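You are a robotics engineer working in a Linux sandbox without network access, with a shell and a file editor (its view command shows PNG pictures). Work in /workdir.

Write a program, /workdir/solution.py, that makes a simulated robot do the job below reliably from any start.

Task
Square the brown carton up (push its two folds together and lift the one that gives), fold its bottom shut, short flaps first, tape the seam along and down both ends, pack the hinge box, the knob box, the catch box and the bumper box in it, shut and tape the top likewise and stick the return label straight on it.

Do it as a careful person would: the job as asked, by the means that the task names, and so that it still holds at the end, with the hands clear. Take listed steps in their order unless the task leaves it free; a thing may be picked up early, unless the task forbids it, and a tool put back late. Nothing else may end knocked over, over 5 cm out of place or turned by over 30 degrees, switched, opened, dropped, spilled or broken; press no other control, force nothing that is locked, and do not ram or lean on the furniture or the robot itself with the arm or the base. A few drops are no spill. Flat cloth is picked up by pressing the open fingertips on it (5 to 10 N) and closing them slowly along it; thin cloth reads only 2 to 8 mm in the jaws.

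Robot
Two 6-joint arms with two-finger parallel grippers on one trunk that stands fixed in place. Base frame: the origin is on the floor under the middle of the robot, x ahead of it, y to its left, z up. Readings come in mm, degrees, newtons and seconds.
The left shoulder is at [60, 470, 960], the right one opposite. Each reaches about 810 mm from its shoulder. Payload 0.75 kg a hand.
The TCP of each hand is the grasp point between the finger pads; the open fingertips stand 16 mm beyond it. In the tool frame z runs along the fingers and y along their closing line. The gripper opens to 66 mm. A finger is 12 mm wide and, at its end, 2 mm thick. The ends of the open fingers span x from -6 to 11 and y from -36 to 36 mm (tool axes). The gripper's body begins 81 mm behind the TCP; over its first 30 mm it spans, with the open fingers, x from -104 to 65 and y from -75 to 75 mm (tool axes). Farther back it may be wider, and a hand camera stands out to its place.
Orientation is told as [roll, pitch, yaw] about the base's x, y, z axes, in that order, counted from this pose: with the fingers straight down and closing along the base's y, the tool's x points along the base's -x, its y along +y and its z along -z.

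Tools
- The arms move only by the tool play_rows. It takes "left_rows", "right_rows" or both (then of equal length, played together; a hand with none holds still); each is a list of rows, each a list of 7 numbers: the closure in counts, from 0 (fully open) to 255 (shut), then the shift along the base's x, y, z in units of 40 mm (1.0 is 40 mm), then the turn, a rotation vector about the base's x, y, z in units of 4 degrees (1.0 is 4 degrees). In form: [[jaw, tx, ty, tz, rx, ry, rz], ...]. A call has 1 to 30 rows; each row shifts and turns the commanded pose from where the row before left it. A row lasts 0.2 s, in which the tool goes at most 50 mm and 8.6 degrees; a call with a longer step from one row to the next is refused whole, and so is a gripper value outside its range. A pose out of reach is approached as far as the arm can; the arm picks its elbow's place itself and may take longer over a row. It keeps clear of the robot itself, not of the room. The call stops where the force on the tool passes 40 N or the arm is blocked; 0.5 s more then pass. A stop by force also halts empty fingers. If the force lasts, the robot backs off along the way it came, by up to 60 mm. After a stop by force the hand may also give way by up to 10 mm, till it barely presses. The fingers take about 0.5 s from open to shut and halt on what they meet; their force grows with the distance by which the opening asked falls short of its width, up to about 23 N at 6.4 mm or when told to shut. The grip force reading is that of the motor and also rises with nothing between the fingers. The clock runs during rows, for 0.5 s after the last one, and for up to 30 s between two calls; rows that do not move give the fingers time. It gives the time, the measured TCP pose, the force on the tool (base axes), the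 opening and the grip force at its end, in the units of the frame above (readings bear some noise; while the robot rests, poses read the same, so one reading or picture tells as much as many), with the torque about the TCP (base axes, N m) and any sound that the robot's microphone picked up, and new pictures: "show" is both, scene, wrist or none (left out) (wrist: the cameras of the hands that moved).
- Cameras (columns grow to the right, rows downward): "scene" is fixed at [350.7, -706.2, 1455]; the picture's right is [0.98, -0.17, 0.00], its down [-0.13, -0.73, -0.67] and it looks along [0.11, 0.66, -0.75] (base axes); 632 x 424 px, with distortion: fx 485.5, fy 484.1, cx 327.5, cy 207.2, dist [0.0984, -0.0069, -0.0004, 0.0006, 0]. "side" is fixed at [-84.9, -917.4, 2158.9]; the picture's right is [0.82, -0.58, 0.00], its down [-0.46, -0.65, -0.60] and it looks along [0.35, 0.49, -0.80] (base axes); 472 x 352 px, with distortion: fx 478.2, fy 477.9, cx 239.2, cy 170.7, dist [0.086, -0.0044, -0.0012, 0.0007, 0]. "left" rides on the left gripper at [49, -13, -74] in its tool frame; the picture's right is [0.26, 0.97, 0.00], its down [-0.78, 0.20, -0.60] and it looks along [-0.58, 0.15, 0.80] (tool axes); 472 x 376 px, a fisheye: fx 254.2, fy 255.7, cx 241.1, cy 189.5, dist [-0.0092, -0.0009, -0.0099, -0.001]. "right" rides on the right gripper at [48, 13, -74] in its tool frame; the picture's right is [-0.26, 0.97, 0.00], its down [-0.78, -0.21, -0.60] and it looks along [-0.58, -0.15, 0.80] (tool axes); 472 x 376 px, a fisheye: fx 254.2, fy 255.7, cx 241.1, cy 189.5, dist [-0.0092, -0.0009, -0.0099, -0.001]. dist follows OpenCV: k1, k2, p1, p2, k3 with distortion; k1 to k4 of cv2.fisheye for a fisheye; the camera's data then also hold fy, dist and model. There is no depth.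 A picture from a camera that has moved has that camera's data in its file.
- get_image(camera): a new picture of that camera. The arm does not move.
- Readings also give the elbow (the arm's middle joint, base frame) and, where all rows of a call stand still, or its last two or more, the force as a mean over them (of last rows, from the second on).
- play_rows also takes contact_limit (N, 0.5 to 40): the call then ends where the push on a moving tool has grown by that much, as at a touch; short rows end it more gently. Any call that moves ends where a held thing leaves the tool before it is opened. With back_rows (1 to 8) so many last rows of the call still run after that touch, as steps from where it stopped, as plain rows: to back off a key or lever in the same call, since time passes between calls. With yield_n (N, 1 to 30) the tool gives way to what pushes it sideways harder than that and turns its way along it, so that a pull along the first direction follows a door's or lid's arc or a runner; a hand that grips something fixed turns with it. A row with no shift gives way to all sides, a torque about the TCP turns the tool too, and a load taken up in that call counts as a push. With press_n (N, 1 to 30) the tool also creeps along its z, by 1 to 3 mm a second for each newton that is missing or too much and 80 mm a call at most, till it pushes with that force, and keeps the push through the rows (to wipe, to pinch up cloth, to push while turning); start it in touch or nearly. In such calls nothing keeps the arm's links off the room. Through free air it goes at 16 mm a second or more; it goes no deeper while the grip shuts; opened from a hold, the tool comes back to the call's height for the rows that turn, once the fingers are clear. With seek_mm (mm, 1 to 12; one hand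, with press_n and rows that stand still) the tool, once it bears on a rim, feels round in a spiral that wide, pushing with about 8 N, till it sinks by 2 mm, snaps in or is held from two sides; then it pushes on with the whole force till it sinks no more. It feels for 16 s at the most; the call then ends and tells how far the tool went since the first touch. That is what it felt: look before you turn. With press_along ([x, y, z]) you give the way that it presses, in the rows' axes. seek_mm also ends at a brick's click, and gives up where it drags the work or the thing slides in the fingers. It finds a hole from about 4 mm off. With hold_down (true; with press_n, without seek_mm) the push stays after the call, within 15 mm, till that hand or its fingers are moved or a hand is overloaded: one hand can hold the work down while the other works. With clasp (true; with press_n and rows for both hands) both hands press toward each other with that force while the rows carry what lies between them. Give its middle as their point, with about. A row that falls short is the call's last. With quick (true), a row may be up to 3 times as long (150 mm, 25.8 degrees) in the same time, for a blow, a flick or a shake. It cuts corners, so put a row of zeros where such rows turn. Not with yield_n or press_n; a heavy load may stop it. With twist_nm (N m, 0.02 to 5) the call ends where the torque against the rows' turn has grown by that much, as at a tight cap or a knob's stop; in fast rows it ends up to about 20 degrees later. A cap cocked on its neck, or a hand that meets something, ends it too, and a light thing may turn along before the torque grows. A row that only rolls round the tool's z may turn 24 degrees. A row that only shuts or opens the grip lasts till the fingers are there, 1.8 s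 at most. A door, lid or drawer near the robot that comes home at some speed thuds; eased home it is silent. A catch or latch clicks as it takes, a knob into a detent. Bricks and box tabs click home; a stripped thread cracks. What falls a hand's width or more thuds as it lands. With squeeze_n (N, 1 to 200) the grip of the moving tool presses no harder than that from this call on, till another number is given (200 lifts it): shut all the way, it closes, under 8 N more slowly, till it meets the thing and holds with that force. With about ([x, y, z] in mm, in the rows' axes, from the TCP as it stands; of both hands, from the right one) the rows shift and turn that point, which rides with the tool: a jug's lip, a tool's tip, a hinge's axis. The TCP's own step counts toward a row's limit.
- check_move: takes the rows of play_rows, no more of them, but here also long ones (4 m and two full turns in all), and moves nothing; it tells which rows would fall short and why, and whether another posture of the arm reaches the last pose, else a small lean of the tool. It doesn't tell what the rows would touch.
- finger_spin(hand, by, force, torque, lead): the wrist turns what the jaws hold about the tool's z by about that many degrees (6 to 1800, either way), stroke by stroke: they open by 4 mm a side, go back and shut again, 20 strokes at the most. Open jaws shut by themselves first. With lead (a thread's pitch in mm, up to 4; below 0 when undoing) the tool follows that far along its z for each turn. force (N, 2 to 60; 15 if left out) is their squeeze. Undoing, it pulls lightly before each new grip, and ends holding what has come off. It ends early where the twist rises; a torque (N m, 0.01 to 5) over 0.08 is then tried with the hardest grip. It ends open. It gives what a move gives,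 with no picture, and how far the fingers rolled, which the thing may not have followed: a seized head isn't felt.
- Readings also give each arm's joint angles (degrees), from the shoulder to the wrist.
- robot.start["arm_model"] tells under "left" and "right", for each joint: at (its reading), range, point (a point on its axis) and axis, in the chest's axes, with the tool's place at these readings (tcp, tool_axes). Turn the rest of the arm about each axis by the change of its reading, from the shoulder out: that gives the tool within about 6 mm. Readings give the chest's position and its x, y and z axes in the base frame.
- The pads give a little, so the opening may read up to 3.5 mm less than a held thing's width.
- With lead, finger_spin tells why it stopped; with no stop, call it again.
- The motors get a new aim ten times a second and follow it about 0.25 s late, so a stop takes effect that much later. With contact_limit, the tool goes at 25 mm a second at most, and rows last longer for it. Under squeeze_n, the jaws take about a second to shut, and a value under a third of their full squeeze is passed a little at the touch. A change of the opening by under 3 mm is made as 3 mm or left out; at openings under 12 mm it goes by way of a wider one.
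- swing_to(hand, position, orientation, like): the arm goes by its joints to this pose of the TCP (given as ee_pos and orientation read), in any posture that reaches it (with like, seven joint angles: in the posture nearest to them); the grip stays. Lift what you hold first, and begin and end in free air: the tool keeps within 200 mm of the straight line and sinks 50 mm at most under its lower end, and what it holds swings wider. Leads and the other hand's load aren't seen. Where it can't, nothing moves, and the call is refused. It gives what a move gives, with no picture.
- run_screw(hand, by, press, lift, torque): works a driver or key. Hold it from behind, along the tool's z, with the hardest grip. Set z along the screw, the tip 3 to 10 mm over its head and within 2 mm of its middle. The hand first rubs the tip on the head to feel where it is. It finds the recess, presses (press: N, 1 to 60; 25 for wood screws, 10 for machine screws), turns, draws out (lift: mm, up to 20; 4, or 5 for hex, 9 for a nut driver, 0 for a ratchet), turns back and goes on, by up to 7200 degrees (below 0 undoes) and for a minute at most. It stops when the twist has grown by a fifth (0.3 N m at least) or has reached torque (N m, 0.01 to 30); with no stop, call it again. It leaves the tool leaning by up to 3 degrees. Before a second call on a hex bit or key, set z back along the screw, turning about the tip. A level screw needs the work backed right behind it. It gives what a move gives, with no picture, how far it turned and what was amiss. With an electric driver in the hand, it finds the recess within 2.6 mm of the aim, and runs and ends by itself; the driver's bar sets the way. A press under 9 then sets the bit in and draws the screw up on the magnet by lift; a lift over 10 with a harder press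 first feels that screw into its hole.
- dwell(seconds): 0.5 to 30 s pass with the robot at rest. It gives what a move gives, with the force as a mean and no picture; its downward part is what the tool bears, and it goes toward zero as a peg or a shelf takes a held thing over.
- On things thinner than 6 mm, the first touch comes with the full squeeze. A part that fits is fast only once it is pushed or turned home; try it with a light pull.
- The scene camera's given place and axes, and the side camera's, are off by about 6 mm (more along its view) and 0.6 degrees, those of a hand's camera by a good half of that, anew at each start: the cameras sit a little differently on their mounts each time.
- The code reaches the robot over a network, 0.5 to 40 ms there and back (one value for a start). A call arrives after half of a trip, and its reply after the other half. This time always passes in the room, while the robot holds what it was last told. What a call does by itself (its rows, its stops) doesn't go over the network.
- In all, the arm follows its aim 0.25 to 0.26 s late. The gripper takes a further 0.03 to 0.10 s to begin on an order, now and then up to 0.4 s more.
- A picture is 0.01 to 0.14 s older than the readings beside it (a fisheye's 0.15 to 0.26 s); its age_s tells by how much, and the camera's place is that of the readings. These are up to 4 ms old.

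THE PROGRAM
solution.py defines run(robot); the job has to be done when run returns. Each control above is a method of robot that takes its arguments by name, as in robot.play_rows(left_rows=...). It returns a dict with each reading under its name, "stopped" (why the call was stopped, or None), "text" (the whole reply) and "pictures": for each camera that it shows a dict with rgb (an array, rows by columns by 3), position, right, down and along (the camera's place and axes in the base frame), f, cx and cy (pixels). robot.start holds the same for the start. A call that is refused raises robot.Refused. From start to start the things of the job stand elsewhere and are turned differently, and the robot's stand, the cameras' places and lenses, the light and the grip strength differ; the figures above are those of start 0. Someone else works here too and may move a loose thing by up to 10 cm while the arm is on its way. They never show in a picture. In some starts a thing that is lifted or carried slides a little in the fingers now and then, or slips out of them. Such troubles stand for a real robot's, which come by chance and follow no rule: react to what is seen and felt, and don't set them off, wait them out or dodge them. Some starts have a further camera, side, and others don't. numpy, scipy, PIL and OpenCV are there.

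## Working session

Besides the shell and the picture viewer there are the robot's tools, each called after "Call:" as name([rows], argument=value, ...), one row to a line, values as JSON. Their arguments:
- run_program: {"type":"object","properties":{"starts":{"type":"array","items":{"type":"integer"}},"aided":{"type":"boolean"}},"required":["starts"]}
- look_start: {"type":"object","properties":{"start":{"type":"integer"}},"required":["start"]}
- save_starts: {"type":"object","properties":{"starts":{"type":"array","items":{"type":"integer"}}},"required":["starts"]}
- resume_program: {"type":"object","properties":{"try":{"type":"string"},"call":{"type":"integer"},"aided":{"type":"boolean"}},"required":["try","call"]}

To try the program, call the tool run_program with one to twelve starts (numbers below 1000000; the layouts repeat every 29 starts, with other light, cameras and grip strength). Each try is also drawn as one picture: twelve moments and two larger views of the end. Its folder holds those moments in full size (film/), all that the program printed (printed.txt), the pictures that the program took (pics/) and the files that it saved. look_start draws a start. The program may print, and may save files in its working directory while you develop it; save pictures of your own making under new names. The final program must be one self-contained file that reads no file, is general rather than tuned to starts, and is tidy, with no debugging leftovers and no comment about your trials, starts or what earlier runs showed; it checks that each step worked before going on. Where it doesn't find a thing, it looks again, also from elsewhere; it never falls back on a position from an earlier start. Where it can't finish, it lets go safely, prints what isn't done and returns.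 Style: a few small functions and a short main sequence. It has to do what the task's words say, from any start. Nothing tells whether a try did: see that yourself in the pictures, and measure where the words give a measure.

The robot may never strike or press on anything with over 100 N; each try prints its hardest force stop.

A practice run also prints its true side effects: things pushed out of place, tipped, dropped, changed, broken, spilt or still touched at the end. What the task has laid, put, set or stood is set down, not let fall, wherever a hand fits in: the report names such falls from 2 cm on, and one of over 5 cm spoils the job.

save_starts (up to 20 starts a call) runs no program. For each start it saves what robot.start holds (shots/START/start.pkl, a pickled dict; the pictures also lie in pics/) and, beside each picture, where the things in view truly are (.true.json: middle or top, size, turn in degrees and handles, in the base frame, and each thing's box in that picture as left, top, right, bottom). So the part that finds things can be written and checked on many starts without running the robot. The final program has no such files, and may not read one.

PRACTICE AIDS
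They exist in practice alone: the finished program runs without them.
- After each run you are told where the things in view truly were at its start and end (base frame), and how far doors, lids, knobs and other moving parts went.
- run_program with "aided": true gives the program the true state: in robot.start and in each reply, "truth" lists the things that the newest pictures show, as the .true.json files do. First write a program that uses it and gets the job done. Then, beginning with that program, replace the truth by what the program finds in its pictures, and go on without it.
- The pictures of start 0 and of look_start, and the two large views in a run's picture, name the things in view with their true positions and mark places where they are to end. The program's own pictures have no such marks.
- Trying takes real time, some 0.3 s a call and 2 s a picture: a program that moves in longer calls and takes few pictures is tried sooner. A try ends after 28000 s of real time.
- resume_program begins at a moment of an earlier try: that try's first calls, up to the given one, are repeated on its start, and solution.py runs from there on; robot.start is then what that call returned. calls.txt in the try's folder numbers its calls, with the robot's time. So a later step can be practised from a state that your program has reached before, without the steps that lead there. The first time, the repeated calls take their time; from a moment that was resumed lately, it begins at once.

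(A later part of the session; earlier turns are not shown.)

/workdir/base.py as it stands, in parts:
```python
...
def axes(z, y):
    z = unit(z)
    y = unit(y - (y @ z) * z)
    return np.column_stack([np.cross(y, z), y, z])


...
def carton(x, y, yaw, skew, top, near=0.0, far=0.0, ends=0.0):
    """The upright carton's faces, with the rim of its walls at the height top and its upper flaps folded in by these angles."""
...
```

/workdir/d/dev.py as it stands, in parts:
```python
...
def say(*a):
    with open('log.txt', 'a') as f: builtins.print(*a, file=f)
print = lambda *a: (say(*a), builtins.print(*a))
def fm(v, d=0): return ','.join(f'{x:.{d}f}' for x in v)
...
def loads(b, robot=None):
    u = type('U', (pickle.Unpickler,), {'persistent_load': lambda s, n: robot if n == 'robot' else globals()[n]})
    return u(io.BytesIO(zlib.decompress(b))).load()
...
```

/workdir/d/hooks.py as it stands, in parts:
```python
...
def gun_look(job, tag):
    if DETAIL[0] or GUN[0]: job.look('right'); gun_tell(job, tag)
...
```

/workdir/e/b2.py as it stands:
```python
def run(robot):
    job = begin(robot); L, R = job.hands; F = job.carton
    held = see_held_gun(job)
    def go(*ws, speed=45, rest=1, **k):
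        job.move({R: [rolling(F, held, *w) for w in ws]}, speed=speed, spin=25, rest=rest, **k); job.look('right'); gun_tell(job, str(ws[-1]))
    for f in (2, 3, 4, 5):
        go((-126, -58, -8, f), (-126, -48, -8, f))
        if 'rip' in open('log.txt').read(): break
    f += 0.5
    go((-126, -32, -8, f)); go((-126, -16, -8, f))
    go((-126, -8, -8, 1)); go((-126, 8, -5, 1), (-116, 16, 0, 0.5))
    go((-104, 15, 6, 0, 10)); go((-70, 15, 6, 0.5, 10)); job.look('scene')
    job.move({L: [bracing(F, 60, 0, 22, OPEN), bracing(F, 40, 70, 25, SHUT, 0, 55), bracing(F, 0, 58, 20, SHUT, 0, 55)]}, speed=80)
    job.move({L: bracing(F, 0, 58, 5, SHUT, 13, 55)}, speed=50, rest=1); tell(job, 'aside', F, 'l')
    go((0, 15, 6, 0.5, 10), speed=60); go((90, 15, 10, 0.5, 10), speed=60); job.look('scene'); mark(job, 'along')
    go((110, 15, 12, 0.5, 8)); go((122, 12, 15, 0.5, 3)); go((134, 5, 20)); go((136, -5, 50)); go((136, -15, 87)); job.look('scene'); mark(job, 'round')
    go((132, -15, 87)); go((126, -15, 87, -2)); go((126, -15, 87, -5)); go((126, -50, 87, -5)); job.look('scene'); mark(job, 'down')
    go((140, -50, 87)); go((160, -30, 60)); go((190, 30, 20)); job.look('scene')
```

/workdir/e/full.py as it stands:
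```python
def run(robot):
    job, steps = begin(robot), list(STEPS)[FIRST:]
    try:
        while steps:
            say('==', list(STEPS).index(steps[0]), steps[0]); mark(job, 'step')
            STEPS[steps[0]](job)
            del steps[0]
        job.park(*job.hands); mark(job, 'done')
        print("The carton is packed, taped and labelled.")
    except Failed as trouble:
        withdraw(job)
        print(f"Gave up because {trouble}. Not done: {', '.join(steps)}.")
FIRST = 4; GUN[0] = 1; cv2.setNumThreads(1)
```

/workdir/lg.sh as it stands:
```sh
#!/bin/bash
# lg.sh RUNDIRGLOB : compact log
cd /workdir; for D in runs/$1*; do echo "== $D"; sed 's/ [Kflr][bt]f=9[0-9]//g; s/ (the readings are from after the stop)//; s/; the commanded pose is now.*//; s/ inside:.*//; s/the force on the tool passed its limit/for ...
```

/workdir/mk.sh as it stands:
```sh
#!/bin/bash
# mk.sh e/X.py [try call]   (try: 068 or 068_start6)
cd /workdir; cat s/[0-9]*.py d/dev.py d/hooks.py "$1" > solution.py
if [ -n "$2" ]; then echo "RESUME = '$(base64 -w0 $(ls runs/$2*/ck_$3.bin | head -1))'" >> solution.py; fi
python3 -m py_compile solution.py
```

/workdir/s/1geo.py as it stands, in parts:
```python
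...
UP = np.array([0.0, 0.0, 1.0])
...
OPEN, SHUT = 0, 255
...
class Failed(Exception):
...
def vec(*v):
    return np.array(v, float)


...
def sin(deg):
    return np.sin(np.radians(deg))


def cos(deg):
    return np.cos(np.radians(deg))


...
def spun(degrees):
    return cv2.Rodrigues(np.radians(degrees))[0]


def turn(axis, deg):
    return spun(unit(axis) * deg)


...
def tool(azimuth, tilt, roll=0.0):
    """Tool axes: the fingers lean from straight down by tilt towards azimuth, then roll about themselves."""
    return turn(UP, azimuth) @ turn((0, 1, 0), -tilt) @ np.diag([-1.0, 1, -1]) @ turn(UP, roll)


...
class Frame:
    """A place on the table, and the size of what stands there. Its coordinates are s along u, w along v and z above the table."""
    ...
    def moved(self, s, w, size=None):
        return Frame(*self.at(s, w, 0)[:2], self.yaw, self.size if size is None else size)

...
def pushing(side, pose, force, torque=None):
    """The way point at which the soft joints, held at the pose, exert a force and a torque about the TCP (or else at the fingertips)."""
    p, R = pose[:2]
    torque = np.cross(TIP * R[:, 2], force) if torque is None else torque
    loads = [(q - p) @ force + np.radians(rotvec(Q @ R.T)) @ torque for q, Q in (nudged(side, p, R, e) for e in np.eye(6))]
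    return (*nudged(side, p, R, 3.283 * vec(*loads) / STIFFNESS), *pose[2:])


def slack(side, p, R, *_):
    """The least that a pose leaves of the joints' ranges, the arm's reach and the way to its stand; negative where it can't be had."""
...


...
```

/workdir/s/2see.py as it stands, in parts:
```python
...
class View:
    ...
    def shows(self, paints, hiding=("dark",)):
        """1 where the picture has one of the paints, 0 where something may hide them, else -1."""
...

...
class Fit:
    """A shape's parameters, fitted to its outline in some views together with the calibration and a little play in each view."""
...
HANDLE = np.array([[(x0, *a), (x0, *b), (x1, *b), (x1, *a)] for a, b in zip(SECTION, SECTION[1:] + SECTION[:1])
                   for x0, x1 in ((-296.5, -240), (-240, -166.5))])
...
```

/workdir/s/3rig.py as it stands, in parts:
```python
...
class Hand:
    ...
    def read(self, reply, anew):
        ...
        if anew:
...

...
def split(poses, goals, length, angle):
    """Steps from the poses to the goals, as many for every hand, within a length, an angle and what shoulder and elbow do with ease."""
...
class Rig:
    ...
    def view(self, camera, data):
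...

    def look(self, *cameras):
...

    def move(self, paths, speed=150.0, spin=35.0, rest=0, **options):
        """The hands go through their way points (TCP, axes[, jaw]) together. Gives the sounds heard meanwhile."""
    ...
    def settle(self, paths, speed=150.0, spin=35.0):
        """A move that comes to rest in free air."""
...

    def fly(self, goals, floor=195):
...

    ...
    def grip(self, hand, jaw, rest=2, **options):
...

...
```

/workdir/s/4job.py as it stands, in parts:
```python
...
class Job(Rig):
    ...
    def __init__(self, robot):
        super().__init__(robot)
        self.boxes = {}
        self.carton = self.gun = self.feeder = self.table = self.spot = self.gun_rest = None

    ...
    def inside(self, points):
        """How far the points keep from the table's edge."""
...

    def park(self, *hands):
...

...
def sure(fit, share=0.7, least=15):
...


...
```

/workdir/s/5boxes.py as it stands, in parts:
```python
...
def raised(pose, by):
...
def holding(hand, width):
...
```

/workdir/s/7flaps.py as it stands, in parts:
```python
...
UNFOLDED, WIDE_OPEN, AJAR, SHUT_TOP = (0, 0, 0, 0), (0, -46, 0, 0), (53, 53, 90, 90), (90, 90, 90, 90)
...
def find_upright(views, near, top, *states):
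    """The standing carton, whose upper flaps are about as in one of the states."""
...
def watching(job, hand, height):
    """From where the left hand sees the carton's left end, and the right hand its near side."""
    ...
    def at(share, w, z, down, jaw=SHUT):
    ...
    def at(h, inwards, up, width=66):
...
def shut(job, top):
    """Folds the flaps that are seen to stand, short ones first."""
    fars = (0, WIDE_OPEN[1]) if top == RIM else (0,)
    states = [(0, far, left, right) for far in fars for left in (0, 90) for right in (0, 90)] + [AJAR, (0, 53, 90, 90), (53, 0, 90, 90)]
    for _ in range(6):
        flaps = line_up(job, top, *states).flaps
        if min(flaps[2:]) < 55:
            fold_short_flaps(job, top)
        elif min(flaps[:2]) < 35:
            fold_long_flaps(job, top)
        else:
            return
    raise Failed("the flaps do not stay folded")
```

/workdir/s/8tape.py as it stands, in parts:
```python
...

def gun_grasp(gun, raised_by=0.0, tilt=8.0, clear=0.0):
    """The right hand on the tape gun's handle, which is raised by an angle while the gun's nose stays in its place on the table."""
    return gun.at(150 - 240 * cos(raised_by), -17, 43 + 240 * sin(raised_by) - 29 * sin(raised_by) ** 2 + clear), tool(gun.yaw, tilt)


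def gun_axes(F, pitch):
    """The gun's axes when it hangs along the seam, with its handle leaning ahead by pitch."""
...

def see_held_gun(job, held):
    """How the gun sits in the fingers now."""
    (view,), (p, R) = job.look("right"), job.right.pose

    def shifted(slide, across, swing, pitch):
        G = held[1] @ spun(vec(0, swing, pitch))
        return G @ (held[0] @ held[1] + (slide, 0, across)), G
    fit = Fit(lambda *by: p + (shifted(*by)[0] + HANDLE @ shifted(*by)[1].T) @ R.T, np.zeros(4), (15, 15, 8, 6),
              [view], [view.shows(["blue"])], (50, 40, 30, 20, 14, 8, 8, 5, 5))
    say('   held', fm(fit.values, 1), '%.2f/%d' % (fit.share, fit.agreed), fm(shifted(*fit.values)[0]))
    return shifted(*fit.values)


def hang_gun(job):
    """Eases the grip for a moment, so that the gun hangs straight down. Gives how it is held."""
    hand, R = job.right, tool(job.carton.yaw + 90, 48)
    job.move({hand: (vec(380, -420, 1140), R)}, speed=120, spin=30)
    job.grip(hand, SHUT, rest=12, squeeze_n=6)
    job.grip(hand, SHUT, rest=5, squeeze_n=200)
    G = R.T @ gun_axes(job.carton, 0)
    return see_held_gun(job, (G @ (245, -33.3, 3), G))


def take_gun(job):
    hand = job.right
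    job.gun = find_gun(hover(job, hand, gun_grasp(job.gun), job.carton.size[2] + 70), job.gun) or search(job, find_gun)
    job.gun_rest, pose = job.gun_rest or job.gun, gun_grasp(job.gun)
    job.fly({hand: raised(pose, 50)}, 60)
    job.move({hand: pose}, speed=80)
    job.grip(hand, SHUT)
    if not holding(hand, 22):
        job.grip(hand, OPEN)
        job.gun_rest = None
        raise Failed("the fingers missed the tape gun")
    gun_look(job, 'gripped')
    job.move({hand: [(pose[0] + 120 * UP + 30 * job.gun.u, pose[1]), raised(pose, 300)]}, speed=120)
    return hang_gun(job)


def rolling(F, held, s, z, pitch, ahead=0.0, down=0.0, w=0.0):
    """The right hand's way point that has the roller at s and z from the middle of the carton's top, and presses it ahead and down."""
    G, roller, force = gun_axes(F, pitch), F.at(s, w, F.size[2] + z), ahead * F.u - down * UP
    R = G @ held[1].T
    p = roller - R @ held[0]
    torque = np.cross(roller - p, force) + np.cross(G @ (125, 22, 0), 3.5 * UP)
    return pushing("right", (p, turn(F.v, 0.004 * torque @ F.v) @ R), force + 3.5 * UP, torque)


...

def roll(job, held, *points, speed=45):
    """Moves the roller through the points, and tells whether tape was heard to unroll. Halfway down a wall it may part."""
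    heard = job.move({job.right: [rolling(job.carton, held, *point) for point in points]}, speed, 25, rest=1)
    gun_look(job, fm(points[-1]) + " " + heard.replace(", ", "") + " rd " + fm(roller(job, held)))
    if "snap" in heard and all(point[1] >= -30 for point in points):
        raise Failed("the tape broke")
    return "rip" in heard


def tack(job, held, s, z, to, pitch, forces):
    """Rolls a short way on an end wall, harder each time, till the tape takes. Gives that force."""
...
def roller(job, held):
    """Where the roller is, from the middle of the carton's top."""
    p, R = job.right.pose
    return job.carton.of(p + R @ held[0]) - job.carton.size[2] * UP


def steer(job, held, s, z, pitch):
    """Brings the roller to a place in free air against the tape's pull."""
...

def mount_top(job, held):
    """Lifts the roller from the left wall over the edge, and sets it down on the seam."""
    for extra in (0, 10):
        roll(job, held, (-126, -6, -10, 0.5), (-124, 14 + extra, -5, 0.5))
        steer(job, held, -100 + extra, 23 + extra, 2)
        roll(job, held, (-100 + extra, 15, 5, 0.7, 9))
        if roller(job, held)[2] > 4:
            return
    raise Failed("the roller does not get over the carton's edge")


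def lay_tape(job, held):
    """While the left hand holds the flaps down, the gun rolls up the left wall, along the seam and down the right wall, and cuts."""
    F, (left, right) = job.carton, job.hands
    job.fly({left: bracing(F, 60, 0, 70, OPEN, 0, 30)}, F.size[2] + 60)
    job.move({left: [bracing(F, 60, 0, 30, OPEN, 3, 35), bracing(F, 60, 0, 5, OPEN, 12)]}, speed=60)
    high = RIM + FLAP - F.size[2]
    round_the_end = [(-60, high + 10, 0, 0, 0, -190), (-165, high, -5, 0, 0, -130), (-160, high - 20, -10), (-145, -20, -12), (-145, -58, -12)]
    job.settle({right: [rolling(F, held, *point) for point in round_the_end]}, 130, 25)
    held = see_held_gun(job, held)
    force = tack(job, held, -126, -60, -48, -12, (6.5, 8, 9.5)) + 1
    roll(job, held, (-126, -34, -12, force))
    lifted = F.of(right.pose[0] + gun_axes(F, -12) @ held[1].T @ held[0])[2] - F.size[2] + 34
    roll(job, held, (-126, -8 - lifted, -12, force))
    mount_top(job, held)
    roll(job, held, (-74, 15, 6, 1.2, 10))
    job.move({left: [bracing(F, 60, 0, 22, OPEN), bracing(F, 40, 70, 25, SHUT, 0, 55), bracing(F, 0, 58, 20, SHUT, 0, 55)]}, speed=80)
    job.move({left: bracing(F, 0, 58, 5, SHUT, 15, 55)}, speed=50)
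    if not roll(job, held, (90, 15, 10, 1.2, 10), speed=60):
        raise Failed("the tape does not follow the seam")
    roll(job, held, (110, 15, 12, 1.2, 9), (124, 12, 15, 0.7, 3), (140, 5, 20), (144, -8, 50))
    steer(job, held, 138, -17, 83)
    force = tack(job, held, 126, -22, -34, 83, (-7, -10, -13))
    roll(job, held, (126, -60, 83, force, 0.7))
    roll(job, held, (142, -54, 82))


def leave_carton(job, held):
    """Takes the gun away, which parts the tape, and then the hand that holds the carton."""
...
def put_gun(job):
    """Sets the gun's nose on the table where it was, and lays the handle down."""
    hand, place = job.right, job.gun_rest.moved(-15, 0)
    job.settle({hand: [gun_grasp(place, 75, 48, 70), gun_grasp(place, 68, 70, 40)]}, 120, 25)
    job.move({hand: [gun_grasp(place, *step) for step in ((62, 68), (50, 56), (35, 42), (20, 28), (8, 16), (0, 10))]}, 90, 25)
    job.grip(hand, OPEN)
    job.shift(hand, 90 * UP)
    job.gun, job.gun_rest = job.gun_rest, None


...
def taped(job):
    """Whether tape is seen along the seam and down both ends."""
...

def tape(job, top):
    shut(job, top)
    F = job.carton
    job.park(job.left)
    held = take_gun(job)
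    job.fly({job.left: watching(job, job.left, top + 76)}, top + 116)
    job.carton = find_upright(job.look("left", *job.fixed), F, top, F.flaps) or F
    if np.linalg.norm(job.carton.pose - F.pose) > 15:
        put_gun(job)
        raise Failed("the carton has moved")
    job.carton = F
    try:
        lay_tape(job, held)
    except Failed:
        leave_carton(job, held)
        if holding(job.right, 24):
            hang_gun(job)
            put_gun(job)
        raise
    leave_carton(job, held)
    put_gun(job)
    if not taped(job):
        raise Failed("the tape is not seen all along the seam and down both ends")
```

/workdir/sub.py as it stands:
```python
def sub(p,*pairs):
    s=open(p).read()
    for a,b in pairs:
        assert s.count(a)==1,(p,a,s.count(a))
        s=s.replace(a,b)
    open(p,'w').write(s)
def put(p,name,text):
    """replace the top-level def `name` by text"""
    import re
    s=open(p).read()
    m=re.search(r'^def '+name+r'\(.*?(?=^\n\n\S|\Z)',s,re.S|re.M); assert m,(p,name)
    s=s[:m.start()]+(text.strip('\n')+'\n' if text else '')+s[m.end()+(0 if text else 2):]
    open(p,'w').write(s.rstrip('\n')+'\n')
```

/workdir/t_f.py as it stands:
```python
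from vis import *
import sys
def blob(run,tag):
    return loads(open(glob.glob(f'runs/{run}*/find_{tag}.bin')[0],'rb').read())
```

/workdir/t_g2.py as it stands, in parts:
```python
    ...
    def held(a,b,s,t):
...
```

```bash
cd /workdir; W=150 ./lg.sh 109 | head -120
```

```text
== runs/109_start0
   gripped #135 tr 479,4,-148 p-90 s90 y76 h -219,-42,42 g 223,-37,-14 a-83 F 0,0,4 w22
   held -0.3,0.6,0.2,-0.5 0.79/100 180,-35,166
[take_gun] #140 t=275  Kbf=53 fbf=53 lw=88 carton:341,-131,866 y-48 t90
   held -0.2,-0.3,0.2,0.1 0.75/104 181,-35,165
   -126,-48,-12,6 rip rd -79,4,-18 #151 tr -125,5,-36 p-9 s-0 y-2 h 186,6,164 g 244,-43,2 a49 F 2,-8,-8 w25
   -126,-34,-12,8  rd -73,4,-2 #153 tr -125,3,-24 p-8 s-1 y-2 h 188,14,162 g 245,-43,2 a50 F 2,-5,-9 w26
   -126,-22,-12,8 rip rd -69,6,13 #155 tr -125,1,-10 p-8 s-1 y-3 h 190,16,159 g 245,-42,3 a51 F 1,-7,-9 w27
   -124,14,-5,0  rd -116,-1,22 #157 tr -119,17,18 p-5 s4 y-2 h 175,-39,177 g 249,-43,-0 a44 F -4,6,-2 w22
   -100,23,2  rd -100,0,32 #159 tr -103,19,28 p3 s4 y1 h 174,-40,178 g 248,-42,-2 a44 F -5,10,2 w22
   -100,14,2  rd -100,-1,23 #161 tr -103,19,19 p3 s4 y0 h 173,-41,178 g 248,-42,-2 a44 F -5,10,0 w22
   -100,15,5,1,9 rip rd -96,-7,18 #163 tr -99,9,13 p5 s2 y-2 h 175,-41,176 g 248,-42,-2 a44 F -4,8,5 w22
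   -74,15,6,1,10 rip rd -67,-9,18 #165 tr -71,8,13 p6 s2 y-2 h 176,-39,177 g 249,-42,-2 a44 F -3,6,7 w22
   90,15,10,1,10 ripriprip rd 105,-7,19 #169 tr 101,5,14 p8 s2 y-3 h 177,-40,174 g 248,-41,-5 a44 F -2,-5,1 w22
   144,-8,50  rd 144,1,8 #171 tr 140,14,3 p50 s2 y-5 h 173,-41,173 g 245,-37,-5 a44 F -5,-5,-6 w22
   138,-17,83  rd 139,0,1 #173 tr 133,17,-4 p82 s0 y-6 h 169,-40,174 g 244,-32,-4 a43 F -10,-7,-3 w22
   137,-29,83  rd 137,-1,-9 #175 tr 131,14,-14 p83 s0 y-5 h 171,-41,173 g 244,-33,-3 a44 F -1,-2,-3 w22
   138,-37,83  rd 138,-1,-16 #177 tr 131,16,-21 p83 s0 y-5 h 170,-40,174 g 244,-32,-3 a43 F -8,-6,-3 w22
   126,-34,83,-7 rip rd 127,-2,-2 #179 tr 127,12,-31 p80 s1 y-5 h 168,-64,168 g 244,-32,-3 a44 F 8,0,-2 w24
   126,-60,83,-7,1  rd 125,-5,-33 #181 tr 127,8,-67 p78 s3 y-3 h 168,-69,166 g 244,-33,-4 a45 F -3,-7,-1 w24
   142,-54,82  rd 142,0,-33 #183 tr 145,12,-65 p75 s4 y-3 h 169,-68,166 g 244,-33,-3 a45 F -9,-7,-2 w24
[lay_tape] #183 t=334  lw=87 carton:342,-131,866 y-48 t90
  #184 leave_carton:4 {'heard': 'snap'}
[put_gun] #190 t=355  lw=87 carton:342,-131,866 y-48 t90
   tape 95,97,97,98,92,70,71,71,71,70,64 | 91,85,89,89 | 32,35,35,36
[lay_down] #206 t=378  lw=87 carton:365,-113,895 y-46 t180
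[stand_up] #219 t=400  lw=87 carton:453,-29,792 y-51 t90
[open_wide] #240 t=440  ftf=-50 lw=87 carton:458,-95,792 y-51 t90
  #247 pick l catch True w43.4 ('in tool', '-8,6,13', 't', 0)
[carry catch] #251 t=463  ftf=-50 lw=87 carton:458,-95,792 y-51 t90
  #258 pick r catch True w43.4 ('in tool', '12,-8,6', 't', 0)
[pack_box catch] #270 t=500  ftf=-50 lw=87 carton:460,-96,792 y-51 t90
  #277 pick l bumper True w38.4 ('in tool', '-10,-3,13', 't', 0)
[carry bumper] #281 t=522  ftf=-50 lw=87 carton:460,-96,792 y-51 t90
  #288 pick r bumper True w38.4 ('in tool', '9,-8,9', 't', 0)
[pack_box bumper] #300 t=558  ftf=-50 lw=87 carton:460,-96,792 y-51 t90
  #307 pick l hinge True w49.6 ('in tool', '-8,6,14', 't', 0)
[carry hinge] #311 t=582  ftf=-50 lw=87 carton:460,-96,792 y-51 t90
  #318 pick r hinge True w49.6 ('in tool', '20,-7,5', 't', 1)
[pack_box hinge] #330 t=618  ftf=-50 lw=87 carton:460,-96,792 y-51 t90
  #337 pick l knob True w51.4 ('in tool', '5,-7,18', 't', 0)
[carry knob] #341 t=639  ftf=-50 lw=87 carton:460,-96,792 y-51 t90
  #348 pick r knob True w51.4 ('in tool', '21,-8,10', 't', 0)
[pack_box knob] #358 t=670  ftf=-50 lw=87 carton:460,-96,792 y-51 t90
[fold_short_flaps] #383 t=729  ftf=-49 lw=87 carton:453,-31,792 y-51 t90
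  #391 !! hands (6, 4) slack (0, 'r', 5)
  #393 !! hands (11, 0) slack (0, 'r', 0)
[fold_long_flaps] #393 t=772  Ktf=53 ftf=53 lw=88 rtf=89 carton:462,-21,792 y-46 t90
   gripped #405 tr 477,-21,-74 p-90 s90 y76 h -219,-42,43 g 224,-37,-14 a-83 F 1,-1,6 w22
   held -0.6,0.1,2.6,-0.3 0.82/103 187,-35,157
[take_gun] #410 t=800  Ktf=53 ftf=53 lw=88 rtf=89 carton:462,-21,792 y-46 t90
   held 0.4,-0.2,-0.5,-0.1 0.80/96 186,-35,159
  #420 roll:2 {'heard': 'rip, snap, rip'}
   -126,-48,-12,6 ripsnaprip rd -80,4,-21 #421 tr -126,-3,-41 p-9 s-2 y-0 h 195,9,155 g 246,-43,1 a52 F -8,3,-6 w26
   -126,-34,-12,8 rip rd -72,4,-4 #423 tr -125,-8,-28 p-8 s-3 y-1 h 198,17,151 g 246,-43,1 a53 F -4,-1,-8 w27
   -126,-19,-12,8  rd -71,3,8 #425 tr -125,-9,-15 p-8 s-3 y-1 h 198,18,151 g 246,-42,1 a53 F -5,2,-7 w27
   -124,14,-5,0  rd -118,1,22 #427 tr -120,8,17 p-5 s2 y1 h 186,-39,167 g 249,-42,-2 a48 F -6,8,-3 w22
   -100,23,2  rd -102,-1,29 #429 tr -103,8,24 p3 s2 y1 h 185,-40,167 g 249,-41,-3 a47 F -4,8,-2 w22
   -98,17,2  rd -100,-2,22 #431 tr -104,8,17 p3 s2 y2 h 185,-39,168 g 249,-42,-2 a47 F -4,8,-2 w22
   -100,15,5,1,9 rip rd -98,-6,18 #433 tr -100,4,13 p6 s2 y1 h 184,-39,169 g 249,-42,-3 a47 F -3,6,6 w22
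   -74,15,6,1,10 rip rd -70,-8,18 #435 tr -71,0,13 p6 s1 y-0 h 185,-40,166 g 249,-41,-3 a47 F -4,6,7 w22
   90,15,10,1,10 ripriprip rd 101,-5,19 #439 tr 100,7,14 p8 s2 y2 h 185,-41,166 g 249,-40,-6 a47 F -2,-3,4 w22
   144,-8,50  rd 140,-0,5 #441 tr 139,13,-1 p50 s2 y-1 h 182,-43,164 g 245,-37,-5 a47 F -7,-6,-6 w22
  #442 !! hands (99, 0) slack (-9, 'r', 0)
  #442 roll:2 {'right hand out of reach, approached as far as the arm can': 'row 17 (row 17: joint 2 at its end (1 is at the shoulder); short by 6.0 m
  REACH ['roll:2', 'steer:4'] [38.6, 47.8, 0.0, 66.3, 60.0, 50.9, -93.3] [-6.0, 70.4, 0.0, 34.7, 83.9, 88.8, -16.8]
   138,-17,83  rd 133,0,-2 #443 tr 129,16,-6 p81 s0 y-2 h 179,-40,164 g 244,-33,-3 a47 F -7,-6,-2 w22
  #444 !! hands (99, 0) slack (-16, 'r', 0)
  #444 roll:2 {'right hand out of reach, approached as far as the arm can': 'row 2 (row 2: joint 2 at its end (1 is at the shoulder); short by 8.0 mm 
  REACH ['roll:2', 'steer:4'] [38.6, 47.8, 0.0, 66.3, 60.0, 50.9, -93.3] [-6.1, 71.2, 0.0, 35.8, 84.2, 88.6, -17.7]
   143,-29,83  rd 131,-1,-11 #445 tr 128,16,-16 p82 s-0 y-3 h 178,-40,165 g 243,-33,-3 a46 F 7,5,-6 w22
  #446 !! hands (99, 0) slack (-16, 'r', 0)
  #446 roll:2 {'right hand out of reach, approached as far as the arm can': 'row 2 (row 2: joint 2 at its end (1 is at the shoulder); short by 7.0 mm 
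  REACH ['roll:2', 'steer:4'] [38.6, 47.8, 0.0, 66.3, 60.0, 50.9, -93.3] [-6.4, 71.2, 0.0, 35.9, 84.2, 88.6, -17.7]
   150,-35,83  rd 134,-2,-11 #447 tr 130,14,-16 p82 s-0 y-3 h 179,-40,165 g 244,-33,-3 a47 F -6,-5,-3 w22
  #448 !! hands (99, 0) slack (-17, 'r', 0)
  #448 roll:2 {'right hand out of reach, approached as far as the arm can': 'row 1 (row 1: joint 2 at its end (1 is at the shoulder); short by 6.0 mm 
  REACH ['roll:2', 'steer:4'] [38.6, 47.8, 0.0, 66.3, 60.1, 50.9, -93.3] [-6.4, 71.2, 0.0, 35.8, 84.2, 88.6, -17.7]
   154,-41,83  rd 134,-2,-11 #449 tr 130,14,-16 p82 s0 y-3 h 179,-40,165 g 244,-33,-3 a47 F -4,-4,-2 w22
  #450 !! hands (99, 0) slack (-7, 'r', 2)
  #450 STOP ['roll:2', 'tack:3'] row 4 (right hand): force at 40 N; the commande
  FAILED lay_tape a move was stopped: row 4 (right hand): force at 40 N
[lay_tape] #450 t=854  lw=88 carton:462,-21,792 y-46 t90
  #451 STOP ['leave_carton:4', 'tape:14'] row 4 (right hand): force at 40 N; the commande
Trying again: a move was stopped: row 4 (right hand): force at 40 N
  #453 !! hands (99, 0) slack (-2, 'r', 0)
  #453 withdraw:6 {'right hand out of reach, approached as far as the arm can': 'row 3 (row 3: joint 2 at its end (1 is at the shoulder); short by 0.0
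  REACH ['withdraw:6', 'persist:7'] [36.6, 39.1, 0.0, 65.0, 54.6, 58.2, -84.6] [-6.6, 70.6, 0.0, 46.1, 81.1, 85.5, -26.6]
  #454 !! hands (99, 0) slack (-3, 'r', 0)
  #454 withdraw:6 {'right hand out of reach, approached as far as the arm can': 'row 3 (row 3: joint 2 at its end (1 is at the shoulder); short by 0.0
  REACH ['withdraw:6', 'persist:7'] [36.6, 39.0, 0.0, 65.0, 54.6, 58.2, -84.6] [-6.6, 70.7, 0.0, 46.4, 81.2, 85.3, -27.2]
  #455 !! hands (99, 0) slack (-3, 'r', 0)
  #455 withdraw:6 {'right hand out of reach, approached as far as the arm can': 'row 2 (row 2: joint 2 at its end (1 is at the shoulder); short by 0.0
  REACH ['withdraw:6', 'persist:7'] [36.6, 39.0, 0.0, 65.0, 54.6, 58.3, -84.6] [-6.9, 70.7, 0.0, 47.4, 81.2, 85.1, -27.7]
  #456 !! hands (99, 0) slack (-3, 'r', 0)
  #456 withdraw:6 {'right hand out of reach, approached as far as the arm can': 'row 2 (row 2: joint 2 at its end (1 is at the shoulder); short by 0.0
  REACH ['withdraw:6', 'persist:7'] [36.6, 39.0, 0.0, 64.9, 54.6, 58.3, -84.6] [-7.1, 70.7, 0.0, 47.9, 81.3, 85.0, -28.1]
  #457 !! hands (99, 0) slack (-3, 'r', 0)
  #458 !! hands (99, 0) slack (-2, 'r', 0)
  #458 withdraw:11 {'heard': 'snap'}
  #467_28 gun  None err False 0.00/0 
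  #481_29 gun  None err False 0.46/183 
  #495_30 gun  None err False 0.29/109 
  FAILED take_gun a thing is no longer to be found
[take_gun] #495 t=913  lw=88 carton:460,-20,792 y-46 t90
Trying again: a thing is no longer to be found.
  #508_32 gun  None err False 0.00/0 
  #522_33 gun  None err False 0.38/150 
  #536_34 gun  None err False 0.32/120 
  FAILED take_gun a thing is no longer to be found
[take_gun] #536 t=964  lw=88 carton:460,-20,792 y-46 t90
Gave up because a thing is no longer to be found. Not done: shut and tape the top, stick the label on.
```

```bash
cd /workdir; cat > t_g4.py <<'E'
import glob
exec(''.join(open(f).read() for f in sorted(glob.glob('s/[0-9]*.py'))))
for top in (177,103):
 for P in (83,74,66):
  print('top',top,'pitch',P)
  for yaw in (-45,-50,-55):
    out=f'  {yaw}: '
    for x,y in ((380,-55),(380,-75),(380,-100),(395,-55),(395,-75),(395,-100),(410,-55),(410,-75),(410,-100)):
        F=Frame(x,y,yaw,(227,157,top)); R=tool(F.yaw+90,48); G=R.T@gun_axes(F,0); held=(G@(246,-33.3,2),G)
        a=min(slack('right',*rolling(F,held,*p)) for p in ((-145,-58,-12),(-126,-60,-12,8),(-126,-10,-12,8),(-124,24,-5)))
        b=min(slack('right',*rolling(F,held,*p)) for p in ((144,-8,50),(140,-35,P),(126,-60,P,-7),(142,-54,P)))
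        out+=f' {x},{y}:{a:.0f}/{b:.0f}'
    if P!=83 or yaw==-50: print(out)
E
python3 t_g4.py; python3 - <<'E'
import glob,sys
sys.path.insert(0,'/workdir')
from t_f import *
for s in range(6):
    f=sorted(glob.glob(f'/workdir/runs/101_start{s}/ck_*.bin'),key=lambda f:int(f.split('_')[-1][:-4]))[-1]
    job=loads(open(f,'rb').read())[0]; print(s,job.spot.pose,[int(job.inside([job.spot.at(a,b,0)])) for a,b in ((-113,-78),(113,-78),(-113,78),(0,0))])
E
```

```text
top 177 pitch 83
  -50:  380,-55:5/14 380,-75:22/13 380,-100:43/12 395,-55:4/10 395,-75:21/10 395,-100:42/9 410,-55:2/7 410,-75:19/6 410,-100:40/4
top 177 pitch 74
  -45:  380,-55:26/13 380,-75:43/13 380,-100:49/12 395,-55:25/8 395,-75:42/8 395,-100:48/6 410,-55:24/2 410,-75:40/0 410,-100:47/-2
  -50:  380,-55:5/22 380,-75:22/22 380,-100:43/21 395,-55:4/19 395,-75:21/18 395,-100:42/17 410,-55:2/16 410,-75:19/15 410,-100:40/14
  -55:  380,-55:-17/29 380,-75:1/29 380,-100:22/28 395,-55:-18/27 395,-75:-1/26 395,-100:21/25 410,-55:-20/24 410,-75:-3/23 410,-100:19/22
top 177 pitch 66
  -45:  380,-55:26/21 380,-75:43/21 380,-100:49/20 395,-55:25/17 395,-75:42/17 395,-100:48/16 410,-55:24/12 410,-75:40/11 410,-100:47/10
  -50:  380,-55:5/29 380,-75:22/29 380,-100:43/28 395,-55:4/26 395,-75:21/26 395,-100:42/25 410,-55:2/23 410,-75:19/23 410,-100:40/22
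  -55:  380,-55:-17/37 380,-75:1/36 380,-100:22/35 395,-55:-18/34 395,-75:-1/33 395,-100:21/33 410,-55:-20/31 410,-75:-3/31 410,-100:19/30
top 103 pitch 83
  -50:  380,-55:34/4 380,-75:39/4 380,-100:44/3 395,-55:34/1 395,-75:39/0 395,-100:44/-1 410,-55:34/-3 410,-75:38/-4 410,-100:42/-5
top 103 pitch 74
  -45:  380,-55:40/6 380,-75:42/5 380,-100:40/4 395,-55:40/1 395,-75:41/0 395,-100:38/-1 410,-55:39/-6 410,-75:39/-7 410,-100:37/-10
  -50:  380,-55:34/14 380,-75:39/14 380,-100:44/13 395,-55:34/11 395,-75:39/11 395,-100:44/10 410,-55:34/8 410,-75:38/7 410,-100:42/6
  -55:  380,-55:17/20 380,-75:33/20 380,-100:39/19 395,-55:15/18 395,-75:33/18 395,-100:39/17 410,-55:13/16 410,-75:32/15 410,-100:38/14
top 103 pitch 66
  -45:  380,-55:40/15 380,-75:42/15 380,-100:40/14 395,-55:40/11 395,-75:41/11 395,-100:38/10 410,-55:39/7 410,-75:39/6 410,-100:37/5
  -50:  380,-55:34/22 380,-75:39/22 380,-100:44/21 395,-55:34/20 395,-75:39/19 395,-100:44/19 410,-55:34/17 410,-75:38/16 410,-100:42/15
  -55:  380,-55:17/28 380,-75:33/28 380,-100:39/27 395,-55:15/26 395,-75:33/26 395,-100:39/25 410,-55:13/24 410,-75:32/23 410,-100:38/23
0 [395. -75. -50.] [-45, 98, 75, 86]
1 [380. -75. -50.] [-17, 129, 100, 115]
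2 [380. -75. -50.] [-17, 127, 102, 115]
3 [380. -75. -50.] [-17, 127, 102, 115]
4 [380. -75. -50.] [-17, 127, 102, 115]
5 [380. -75. -50.] [-12, 132, 107, 120]
```

```bash
cd /workdir; python3 - <<'E'
from sub import *
p='s/8tape.py'
put(p,'gun_grasp','''def gun_grasp(gun, raised_by=0.0, tilt=8.0, clear=0.0):
    """The right hand on the tape gun's handle, which is raised by an angle while the gun's nose stays in its place on the table.
    The grasp is shallow: the hand ends up on the gun's other side when the gun swings down, and the hold is then deep."""
    return gun.at(150 - 240 * cos(raised_by), -17, 43 + 240 * sin(raised_by) - 37 * sin(raised_by) ** 2 + clear), tool(gun.yaw, tilt)
''')
put(p,'see_held_gun','''def see_held_gun(job):
    """Notes how the gun sits in the fingers now: the roller's place and the gun's axes, in the tool's axes."""
    (view,), (p, R), held = job.look("right"), job.right.pose, job.held

    def shifted(slide, across, swing, pitch):
        G = held[1] @ spun(vec(0, swing, pitch))
        return G @ (held[0] @ held[1] + (slide, 0, across)), G
    fit = Fit(lambda *by: p + (shifted(*by)[0] + HANDLE @ shifted(*by)[1].T) @ R.T, np.zeros(4), (15, 15, 8, 6),
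              [view], [view.shows(["blue"])], (50, 40, 30, 20, 14, 8, 8, 5, 5))
    job.held = shifted(*fit.values)
    say('   held', fm(fit.values, 1), '%.2f/%d' % (fit.share, fit.agreed), fm(job.held[0] @ job.held[1]), 'a%.0f' % np.degrees(np.arctan2(*job.held[1][::2, 0])))
    if not sure(fit, 0.5, 50):
        raise Failed("the tape gun is not seen in the fingers")
''')
put(p,'hang_gun','''def hang_gun(job):
    """Eases the grip for a moment, so that the gun hangs straight down."""
    hand, R = job.right, tool(job.carton.yaw + 90, 48)
    job.move({hand: (vec(380, -420, 1140), R)}, speed=120, spin=30)
    job.grip(hand, SHUT, rest=12, squeeze_n=6)
    job.grip(hand, SHUT, rest=5, squeeze_n=200)
    G = R.T @ gun_axes(job.carton, 0)
    job.held = G @ (245, -33.3, 3), G
''')
sub(p,('''    gun_look(job, 'gripped')
''',''),('''    return hang_gun(job)
''',''))
put(p,'rolling','''def rolling(job, s, z, pitch, ahead=0.0, down=0.0, w=0.0):
    """The right hand's way point that has the roller at s and z from the middle of the carton's top, and presses it ahead and down."""
    F, (offset, axes) = job.carton, job.held
    G, roller, force = gun_axes(F, pitch), F.at(s, w + 0.6 * down, F.size[2] + z), ahead * F.u - down * UP
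    R = G @ axes.T
    p = roller - R @ offset
    torque = np.cross(roller - p, force) + np.cross(G @ (125, 22, 0), 3.5 * UP)
    return pushing("right", (p, turn(F.v, 0.004 * torque @ F.v) @ R), force + 3.5 * UP, torque)
''')
s=open(p).read()
s=s.replace('rolling(job.carton, held, ','rolling(job, ').replace('rolling(F, held, ','rolling(job, ').replace('job, held, ','job, ').replace('(job, held)','(job)').replace('p + R @ held[0]) - job','p + R @ job.held[0]) - job')
open(p,'w').write(s)
put(p,'mount_top','''def mount_top(job):
    """Lifts the roller from the left wall over the edge, and sets it down on the seam."""
    for extra in (0, 10):
        roll(job, (-126, -6, -10, 0.5), (-124, 14 + extra, -5, 0.5))
        see_held_gun(job)
        steer(job, -100 + extra, 23 + extra, 2)
        roll(job, (-100 + extra, 15, 5, 0.7, 9))
        if roller(job)[2] > 4:
            return
    raise Failed("the roller does not get over the carton's edge")
''')
sub(p,('    held = see_held_gun(job)\n','    see_held_gun(job)\n'),('@ held[1].T @ held[0])','@ job.held[1].T @ job.held[0])'),
('''    steer(job, 138, -17, 83)
    force = tack(job, 126, -22, -34, 83, (-7, -10, -13))
    roll(job, (126, -60, 83, force, 0.7))
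    roll(job, (142, -54, 82))
''','''    see_held_gun(job)
    steer(job, 138, -17, 72)
    force = tack(job, 126, -20, -32, 72, (-7, -9, -11))
    roll(job, (126, -58, 72, force, 0.7))
    roll(job, (142, -52, 72))
'''))
put(p,'leave_carton','''def leave_carton(job):
    """Takes the gun away, which parts the tape, and then the hand that holds the carton."""
    s = roller(job)[0]
    way = [(155, -30, 52), (185, 30, 20), (185, 40, 0, 0, 0, -100)] if s > 118 else [(s - 10, 45, 0), (s - 10, 45, 0, 0, 0, -150)]
    job.move({job.right: [rolling(job, *point) for point in way]}, 70, 25)
    job.settle({job.left: raised(job.left.pose, 50)})
''')
sub(p,('''    hand, place = job.right, job.gun_rest.moved(-15, 0)
''','''    hand, place = job.right, job.gun_rest.moved(-15, 0)
    hang_gun(job)
'''))
put(p,'tape','''def tape(job, top):
    shut(job, top)
    F = job.carton
    job.park(job.left)
    take_gun(job)
    try:
        hang_gun(job)
        see_held_gun(job)
        job.fly({job.left: watching(job, job.left, top + 76)}, top + 116)
        seen = find_upright(job.look("left", *job.fixed), F, top, F.flaps) or F
        if np.linalg.norm(seen.pose - F.pose) > 15:
            job.carton = seen
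            raise Failed("the carton has moved")
        try:
            lay_tape(job)
        finally:
            leave_carton(job)
    finally:
        if holding(job.right, 24):
            put_gun(job)
    if not taped(job):
        raise Failed("the tape is not seen all along the seam and down both ends")
''')
sub('s/7flaps.py',('+ [AJAR, (0, 53','+ [AJAR, SHUT_TOP, (0, 53'))
sub('s/4job.py',('self.spot = self.gun_rest = None','self.spot = self.gun_rest = self.held = None'))
E
grep -n 'held' s/8tape.py | grep -v 'job.held\|see_held' ; cat s/5boxes.py
```

```text
21:        G = held[1] @ spun(vec(0, swing, pitch))
22:        return G @ (held[0] @ held[1] + (slide, 0, across)), G


# ---------------------------------------------------------------- carrying boxes

def grasp(box, flip, tilt, lean=0.0, ahead=0.0, floor=0.0):
    """The hand astride a box, which it takes across its width near the top, with the fingers tilted along its length."""
    way, height = heading(box.yaw + flip), max(box.size[2] - 17, 7 + 0.3 * abs(lean))
    return at_tip(box.at(0, 0, floor + height) + (ahead + 14 * sin(tilt)) * way, turn(way, lean) @ tool(box.yaw + flip, tilt))


def raised(pose, by):
    return (pose[0] + by * UP, *pose[1:])


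def drawn_back(pose, by):
    return (pose[0] - by * pose[1][:, 2], *pose[1:])


def merit(hand, pose, things):
    """How easy a pose is for the arm, and how clear of the table and the things."""
    points = cloud(*pose)
    return 2 * min(slack(hand.name, *pose), 10) + min(clearance(points, things), points[:len(BODY), 2].min() - TABLE, 12)


def free_places(job, name):
    """The best free places for a box on the left part of the table, with their worth."""
    box = job.boxes[name]
    others = [F.moved(0, 0, F.size + (0, 30, 0)) for F in job.things(box)]

    def worth(F):
        points = F.moved(0, 0, F.size + (0, 10, 0)).footprint()
        least = points[:, 1].min()
        wish = 2 * min(least - 130, 0) + 0.03 * min(least, 230) - 0.01 * F.c[0] + 3 * abs(F.u[1])
        return 2 * min(clearance(points, others), 8) + 2 * min(job.inside(points[[0, 4, -5, -1]]) - 8, 0) + wish
    places = [Frame(x, y, yaw, box.size) for x in range(290, 590, 15) for y in range(160, 360, 10) for yaw in (-90, -45, 0)]
    return sorted(((worth(F), F) for F in places), key=lambda place: -place[0])[:40]


def plan_carry(job, name, places):
    """The merit of the left hand's best way to carry a box to one of the places, that place, and the grasps at both ends."""
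    hand, box, things = job.left, job.boxes[name], job.things(job.boxes[name])
    holds = [(flip, tilt, lean) for flip in (0, 180) for tilt in (0, 12, 24, 36) for lean in (0, -8, 8)]
    holds = sorted(((merit(hand, grasp(box, *h), things) - 0.1 * h[1] - 0.4 * abs(h[2]), h) for h in holds), key=lambda h: -h[0])[:5]
    plans = [(first + worth + merit(hand, grasp(F, flip, *h[1:]), things), F, grasp(box, *h), grasp(F, flip, *h[1:]))
             for first, h in holds for worth, F in places for flip in (0, 180)]
    return max(plans, key=lambda plan: plan[0])


def hover(job, hand, pose, floor):
    """Brings the hand to where its camera sees what it would grasp at this pose, and gives that picture."""
    job.fly({hand: (*within_reach(hand.name, *above(*drawn_back(pose, 135), 75)), OPEN)}, floor)
    return job.look(hand.name)


def search(job, finder):
    """Looks for a thing that isn't where it was."""
    for aside in (0, 60):
        found = finder(job.look_round(aside))
        if found:
            job.park(*job.hands)
            return found
    raise Failed("a thing is no longer to be found")


def holding(hand, width):
    return width - 7 < hand.width < width + 4


def pick_box(job, hand, name, pose_for, floor):
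    """Looks at a box from above its grasp, and takes it. False if it lies elsewhere or wasn't caught."""
    before = job.boxes[name]
    box = find_box(name, hover(job, hand, pose_for(before), floor), before)
    job.boxes[name] = box or search(job, lambda views: find_box(name, views))
    if not box or np.linalg.norm(box.c - before.c) > 25 or abs(wrap(box.yaw - before.yaw, 0, 180)) > 15 or any(box.size != before.size):
        return False
    pose = pose_for(Frame(*box.pose[:2], wrap(box.yaw, before.yaw, 180), box.size))
    job.settle({hand: within_reach(hand.name, *raised(pose, 45))})
    job.move({hand: pose}, speed=70)
    job.grip(hand, SHUT)
    if not holding(hand, box.size[1]):
        job.grip(hand, OPEN)
    job.move({hand: within_reach(hand.name, *raised(pose, 65))}, speed=100)
    return holding(hand, box.size[1])


def carry(job, name, places):
    """The left hand takes a box to one of the places, which a function gives."""
    hand = job.left
    job.park(job.right)
    for _ in range(8):
        before = job.boxes[name]
        _, place, taken, put = plan_carry(job, name, places())
        follow = lambda F: (F.at(*before.of(taken[0])), turn(UP, F.yaw - before.yaw) @ taken[1])
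        if slack("left", *taken) < 6:
            draw_nearer(job, name)
        elif pick_box(job, hand, name, follow, 90 + job.carton.size[2]):
            job.fly({hand: within_reach(hand.name, *raised(put, 55))}, 105)
            if holding(hand, before.size[1]):
                job.move({hand: raised(put, -1)}, speed=70)
                job.grip(hand, OPEN)
                job.move({hand: within_reach(hand.name, *raised(put, 50))})
                job.boxes[name] = place
                return
    raise Failed(f"the {name} box could not be moved")


def pressing(hand, track):
    """The hand's easiest way along a track for its shut fingertips."""
    ways = [[at_tip(p, tool(bearing(p - SHOULDER[hand.name]), tilt), SHUT) for p in track] for tilt in (0, 12, 24, 36, 44)]
    return max(ways, key=lambda way: min(ease(hand.name, way), 12))


def drag(job, tracks):
    """Presses one hand or both on a thing, and slides it over the table along their tracks."""
    ways = {h: pressing(h, track) for h, track in tracks.items()}
    job.park(*set(job.hands) - set(ways))
    job.fly({h: raised(way[0], 35) for h, way in ways.items()}, 110)
    job.move({h: raised(way[0], 1) for h, way in ways.items()}, speed=80)
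    job.move(ways, speed=60, rest=2, press_n=6, press_along=[0, 0, -1])
    job.settle({h: raised(way[-1], 45) for h, way in ways.items()})


def draw_nearer(job, name):
    """Slides a box along a free way towards the left arm."""
    box = job.boxes[name]
    after = lambda by: Frame(*(box.pose + by), box.size)
    room = lambda by: min(clearance(after(k * by).footprint(), job.things(box)) for k in (0.3, 0.6, 1, 1.2))
    by = max((90 * heading(a) for a in range(60, 220, 10)), key=lambda by: min(room(by), 15) + min(job.inside([box.c + by]), 70)
             - 0.2 * np.linalg.norm(box.c + by - SHOULDER["left"]))
    track = box.at(0, 0, box.size[2]) + np.outer((0, 1), by)
    drag(job, {max(job.hands, key=lambda h: ease(h.name, pressing(h, track))): track})
    job.park(*job.hands)
    job.fly({job.left: gaze(box.c + by, 380, bearing(box.c + by - SHOULDER["left"]), 30)})
    job.boxes[name] = find_box(name, job.look("left"), after(by)) or search(job, lambda views: find_box(name, views))


def make_room(job):
    """Moves the boxes that lie where the carton is handled to the left, the easiest first."""
    for _ in BOXES:
        names = [name for name, box in job.boxes.items() if box.footprint()[:, 1].min() < 120]
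        if names:
            name = max(names, key=lambda n: plan_carry(job, n, free_places(job, n))[0] + 0.02 * job.boxes[n].c[1])
            carry(job, name, lambda: free_places(job, name))
```

```bash
cd /workdir; sed -i 's/^FIRST = .*/FIRST = 0; GUN[0] = 1; cv2.setNumThreads(1)/' e/full.py; ./mk.sh e/full.py
```

```text
(no output)
```

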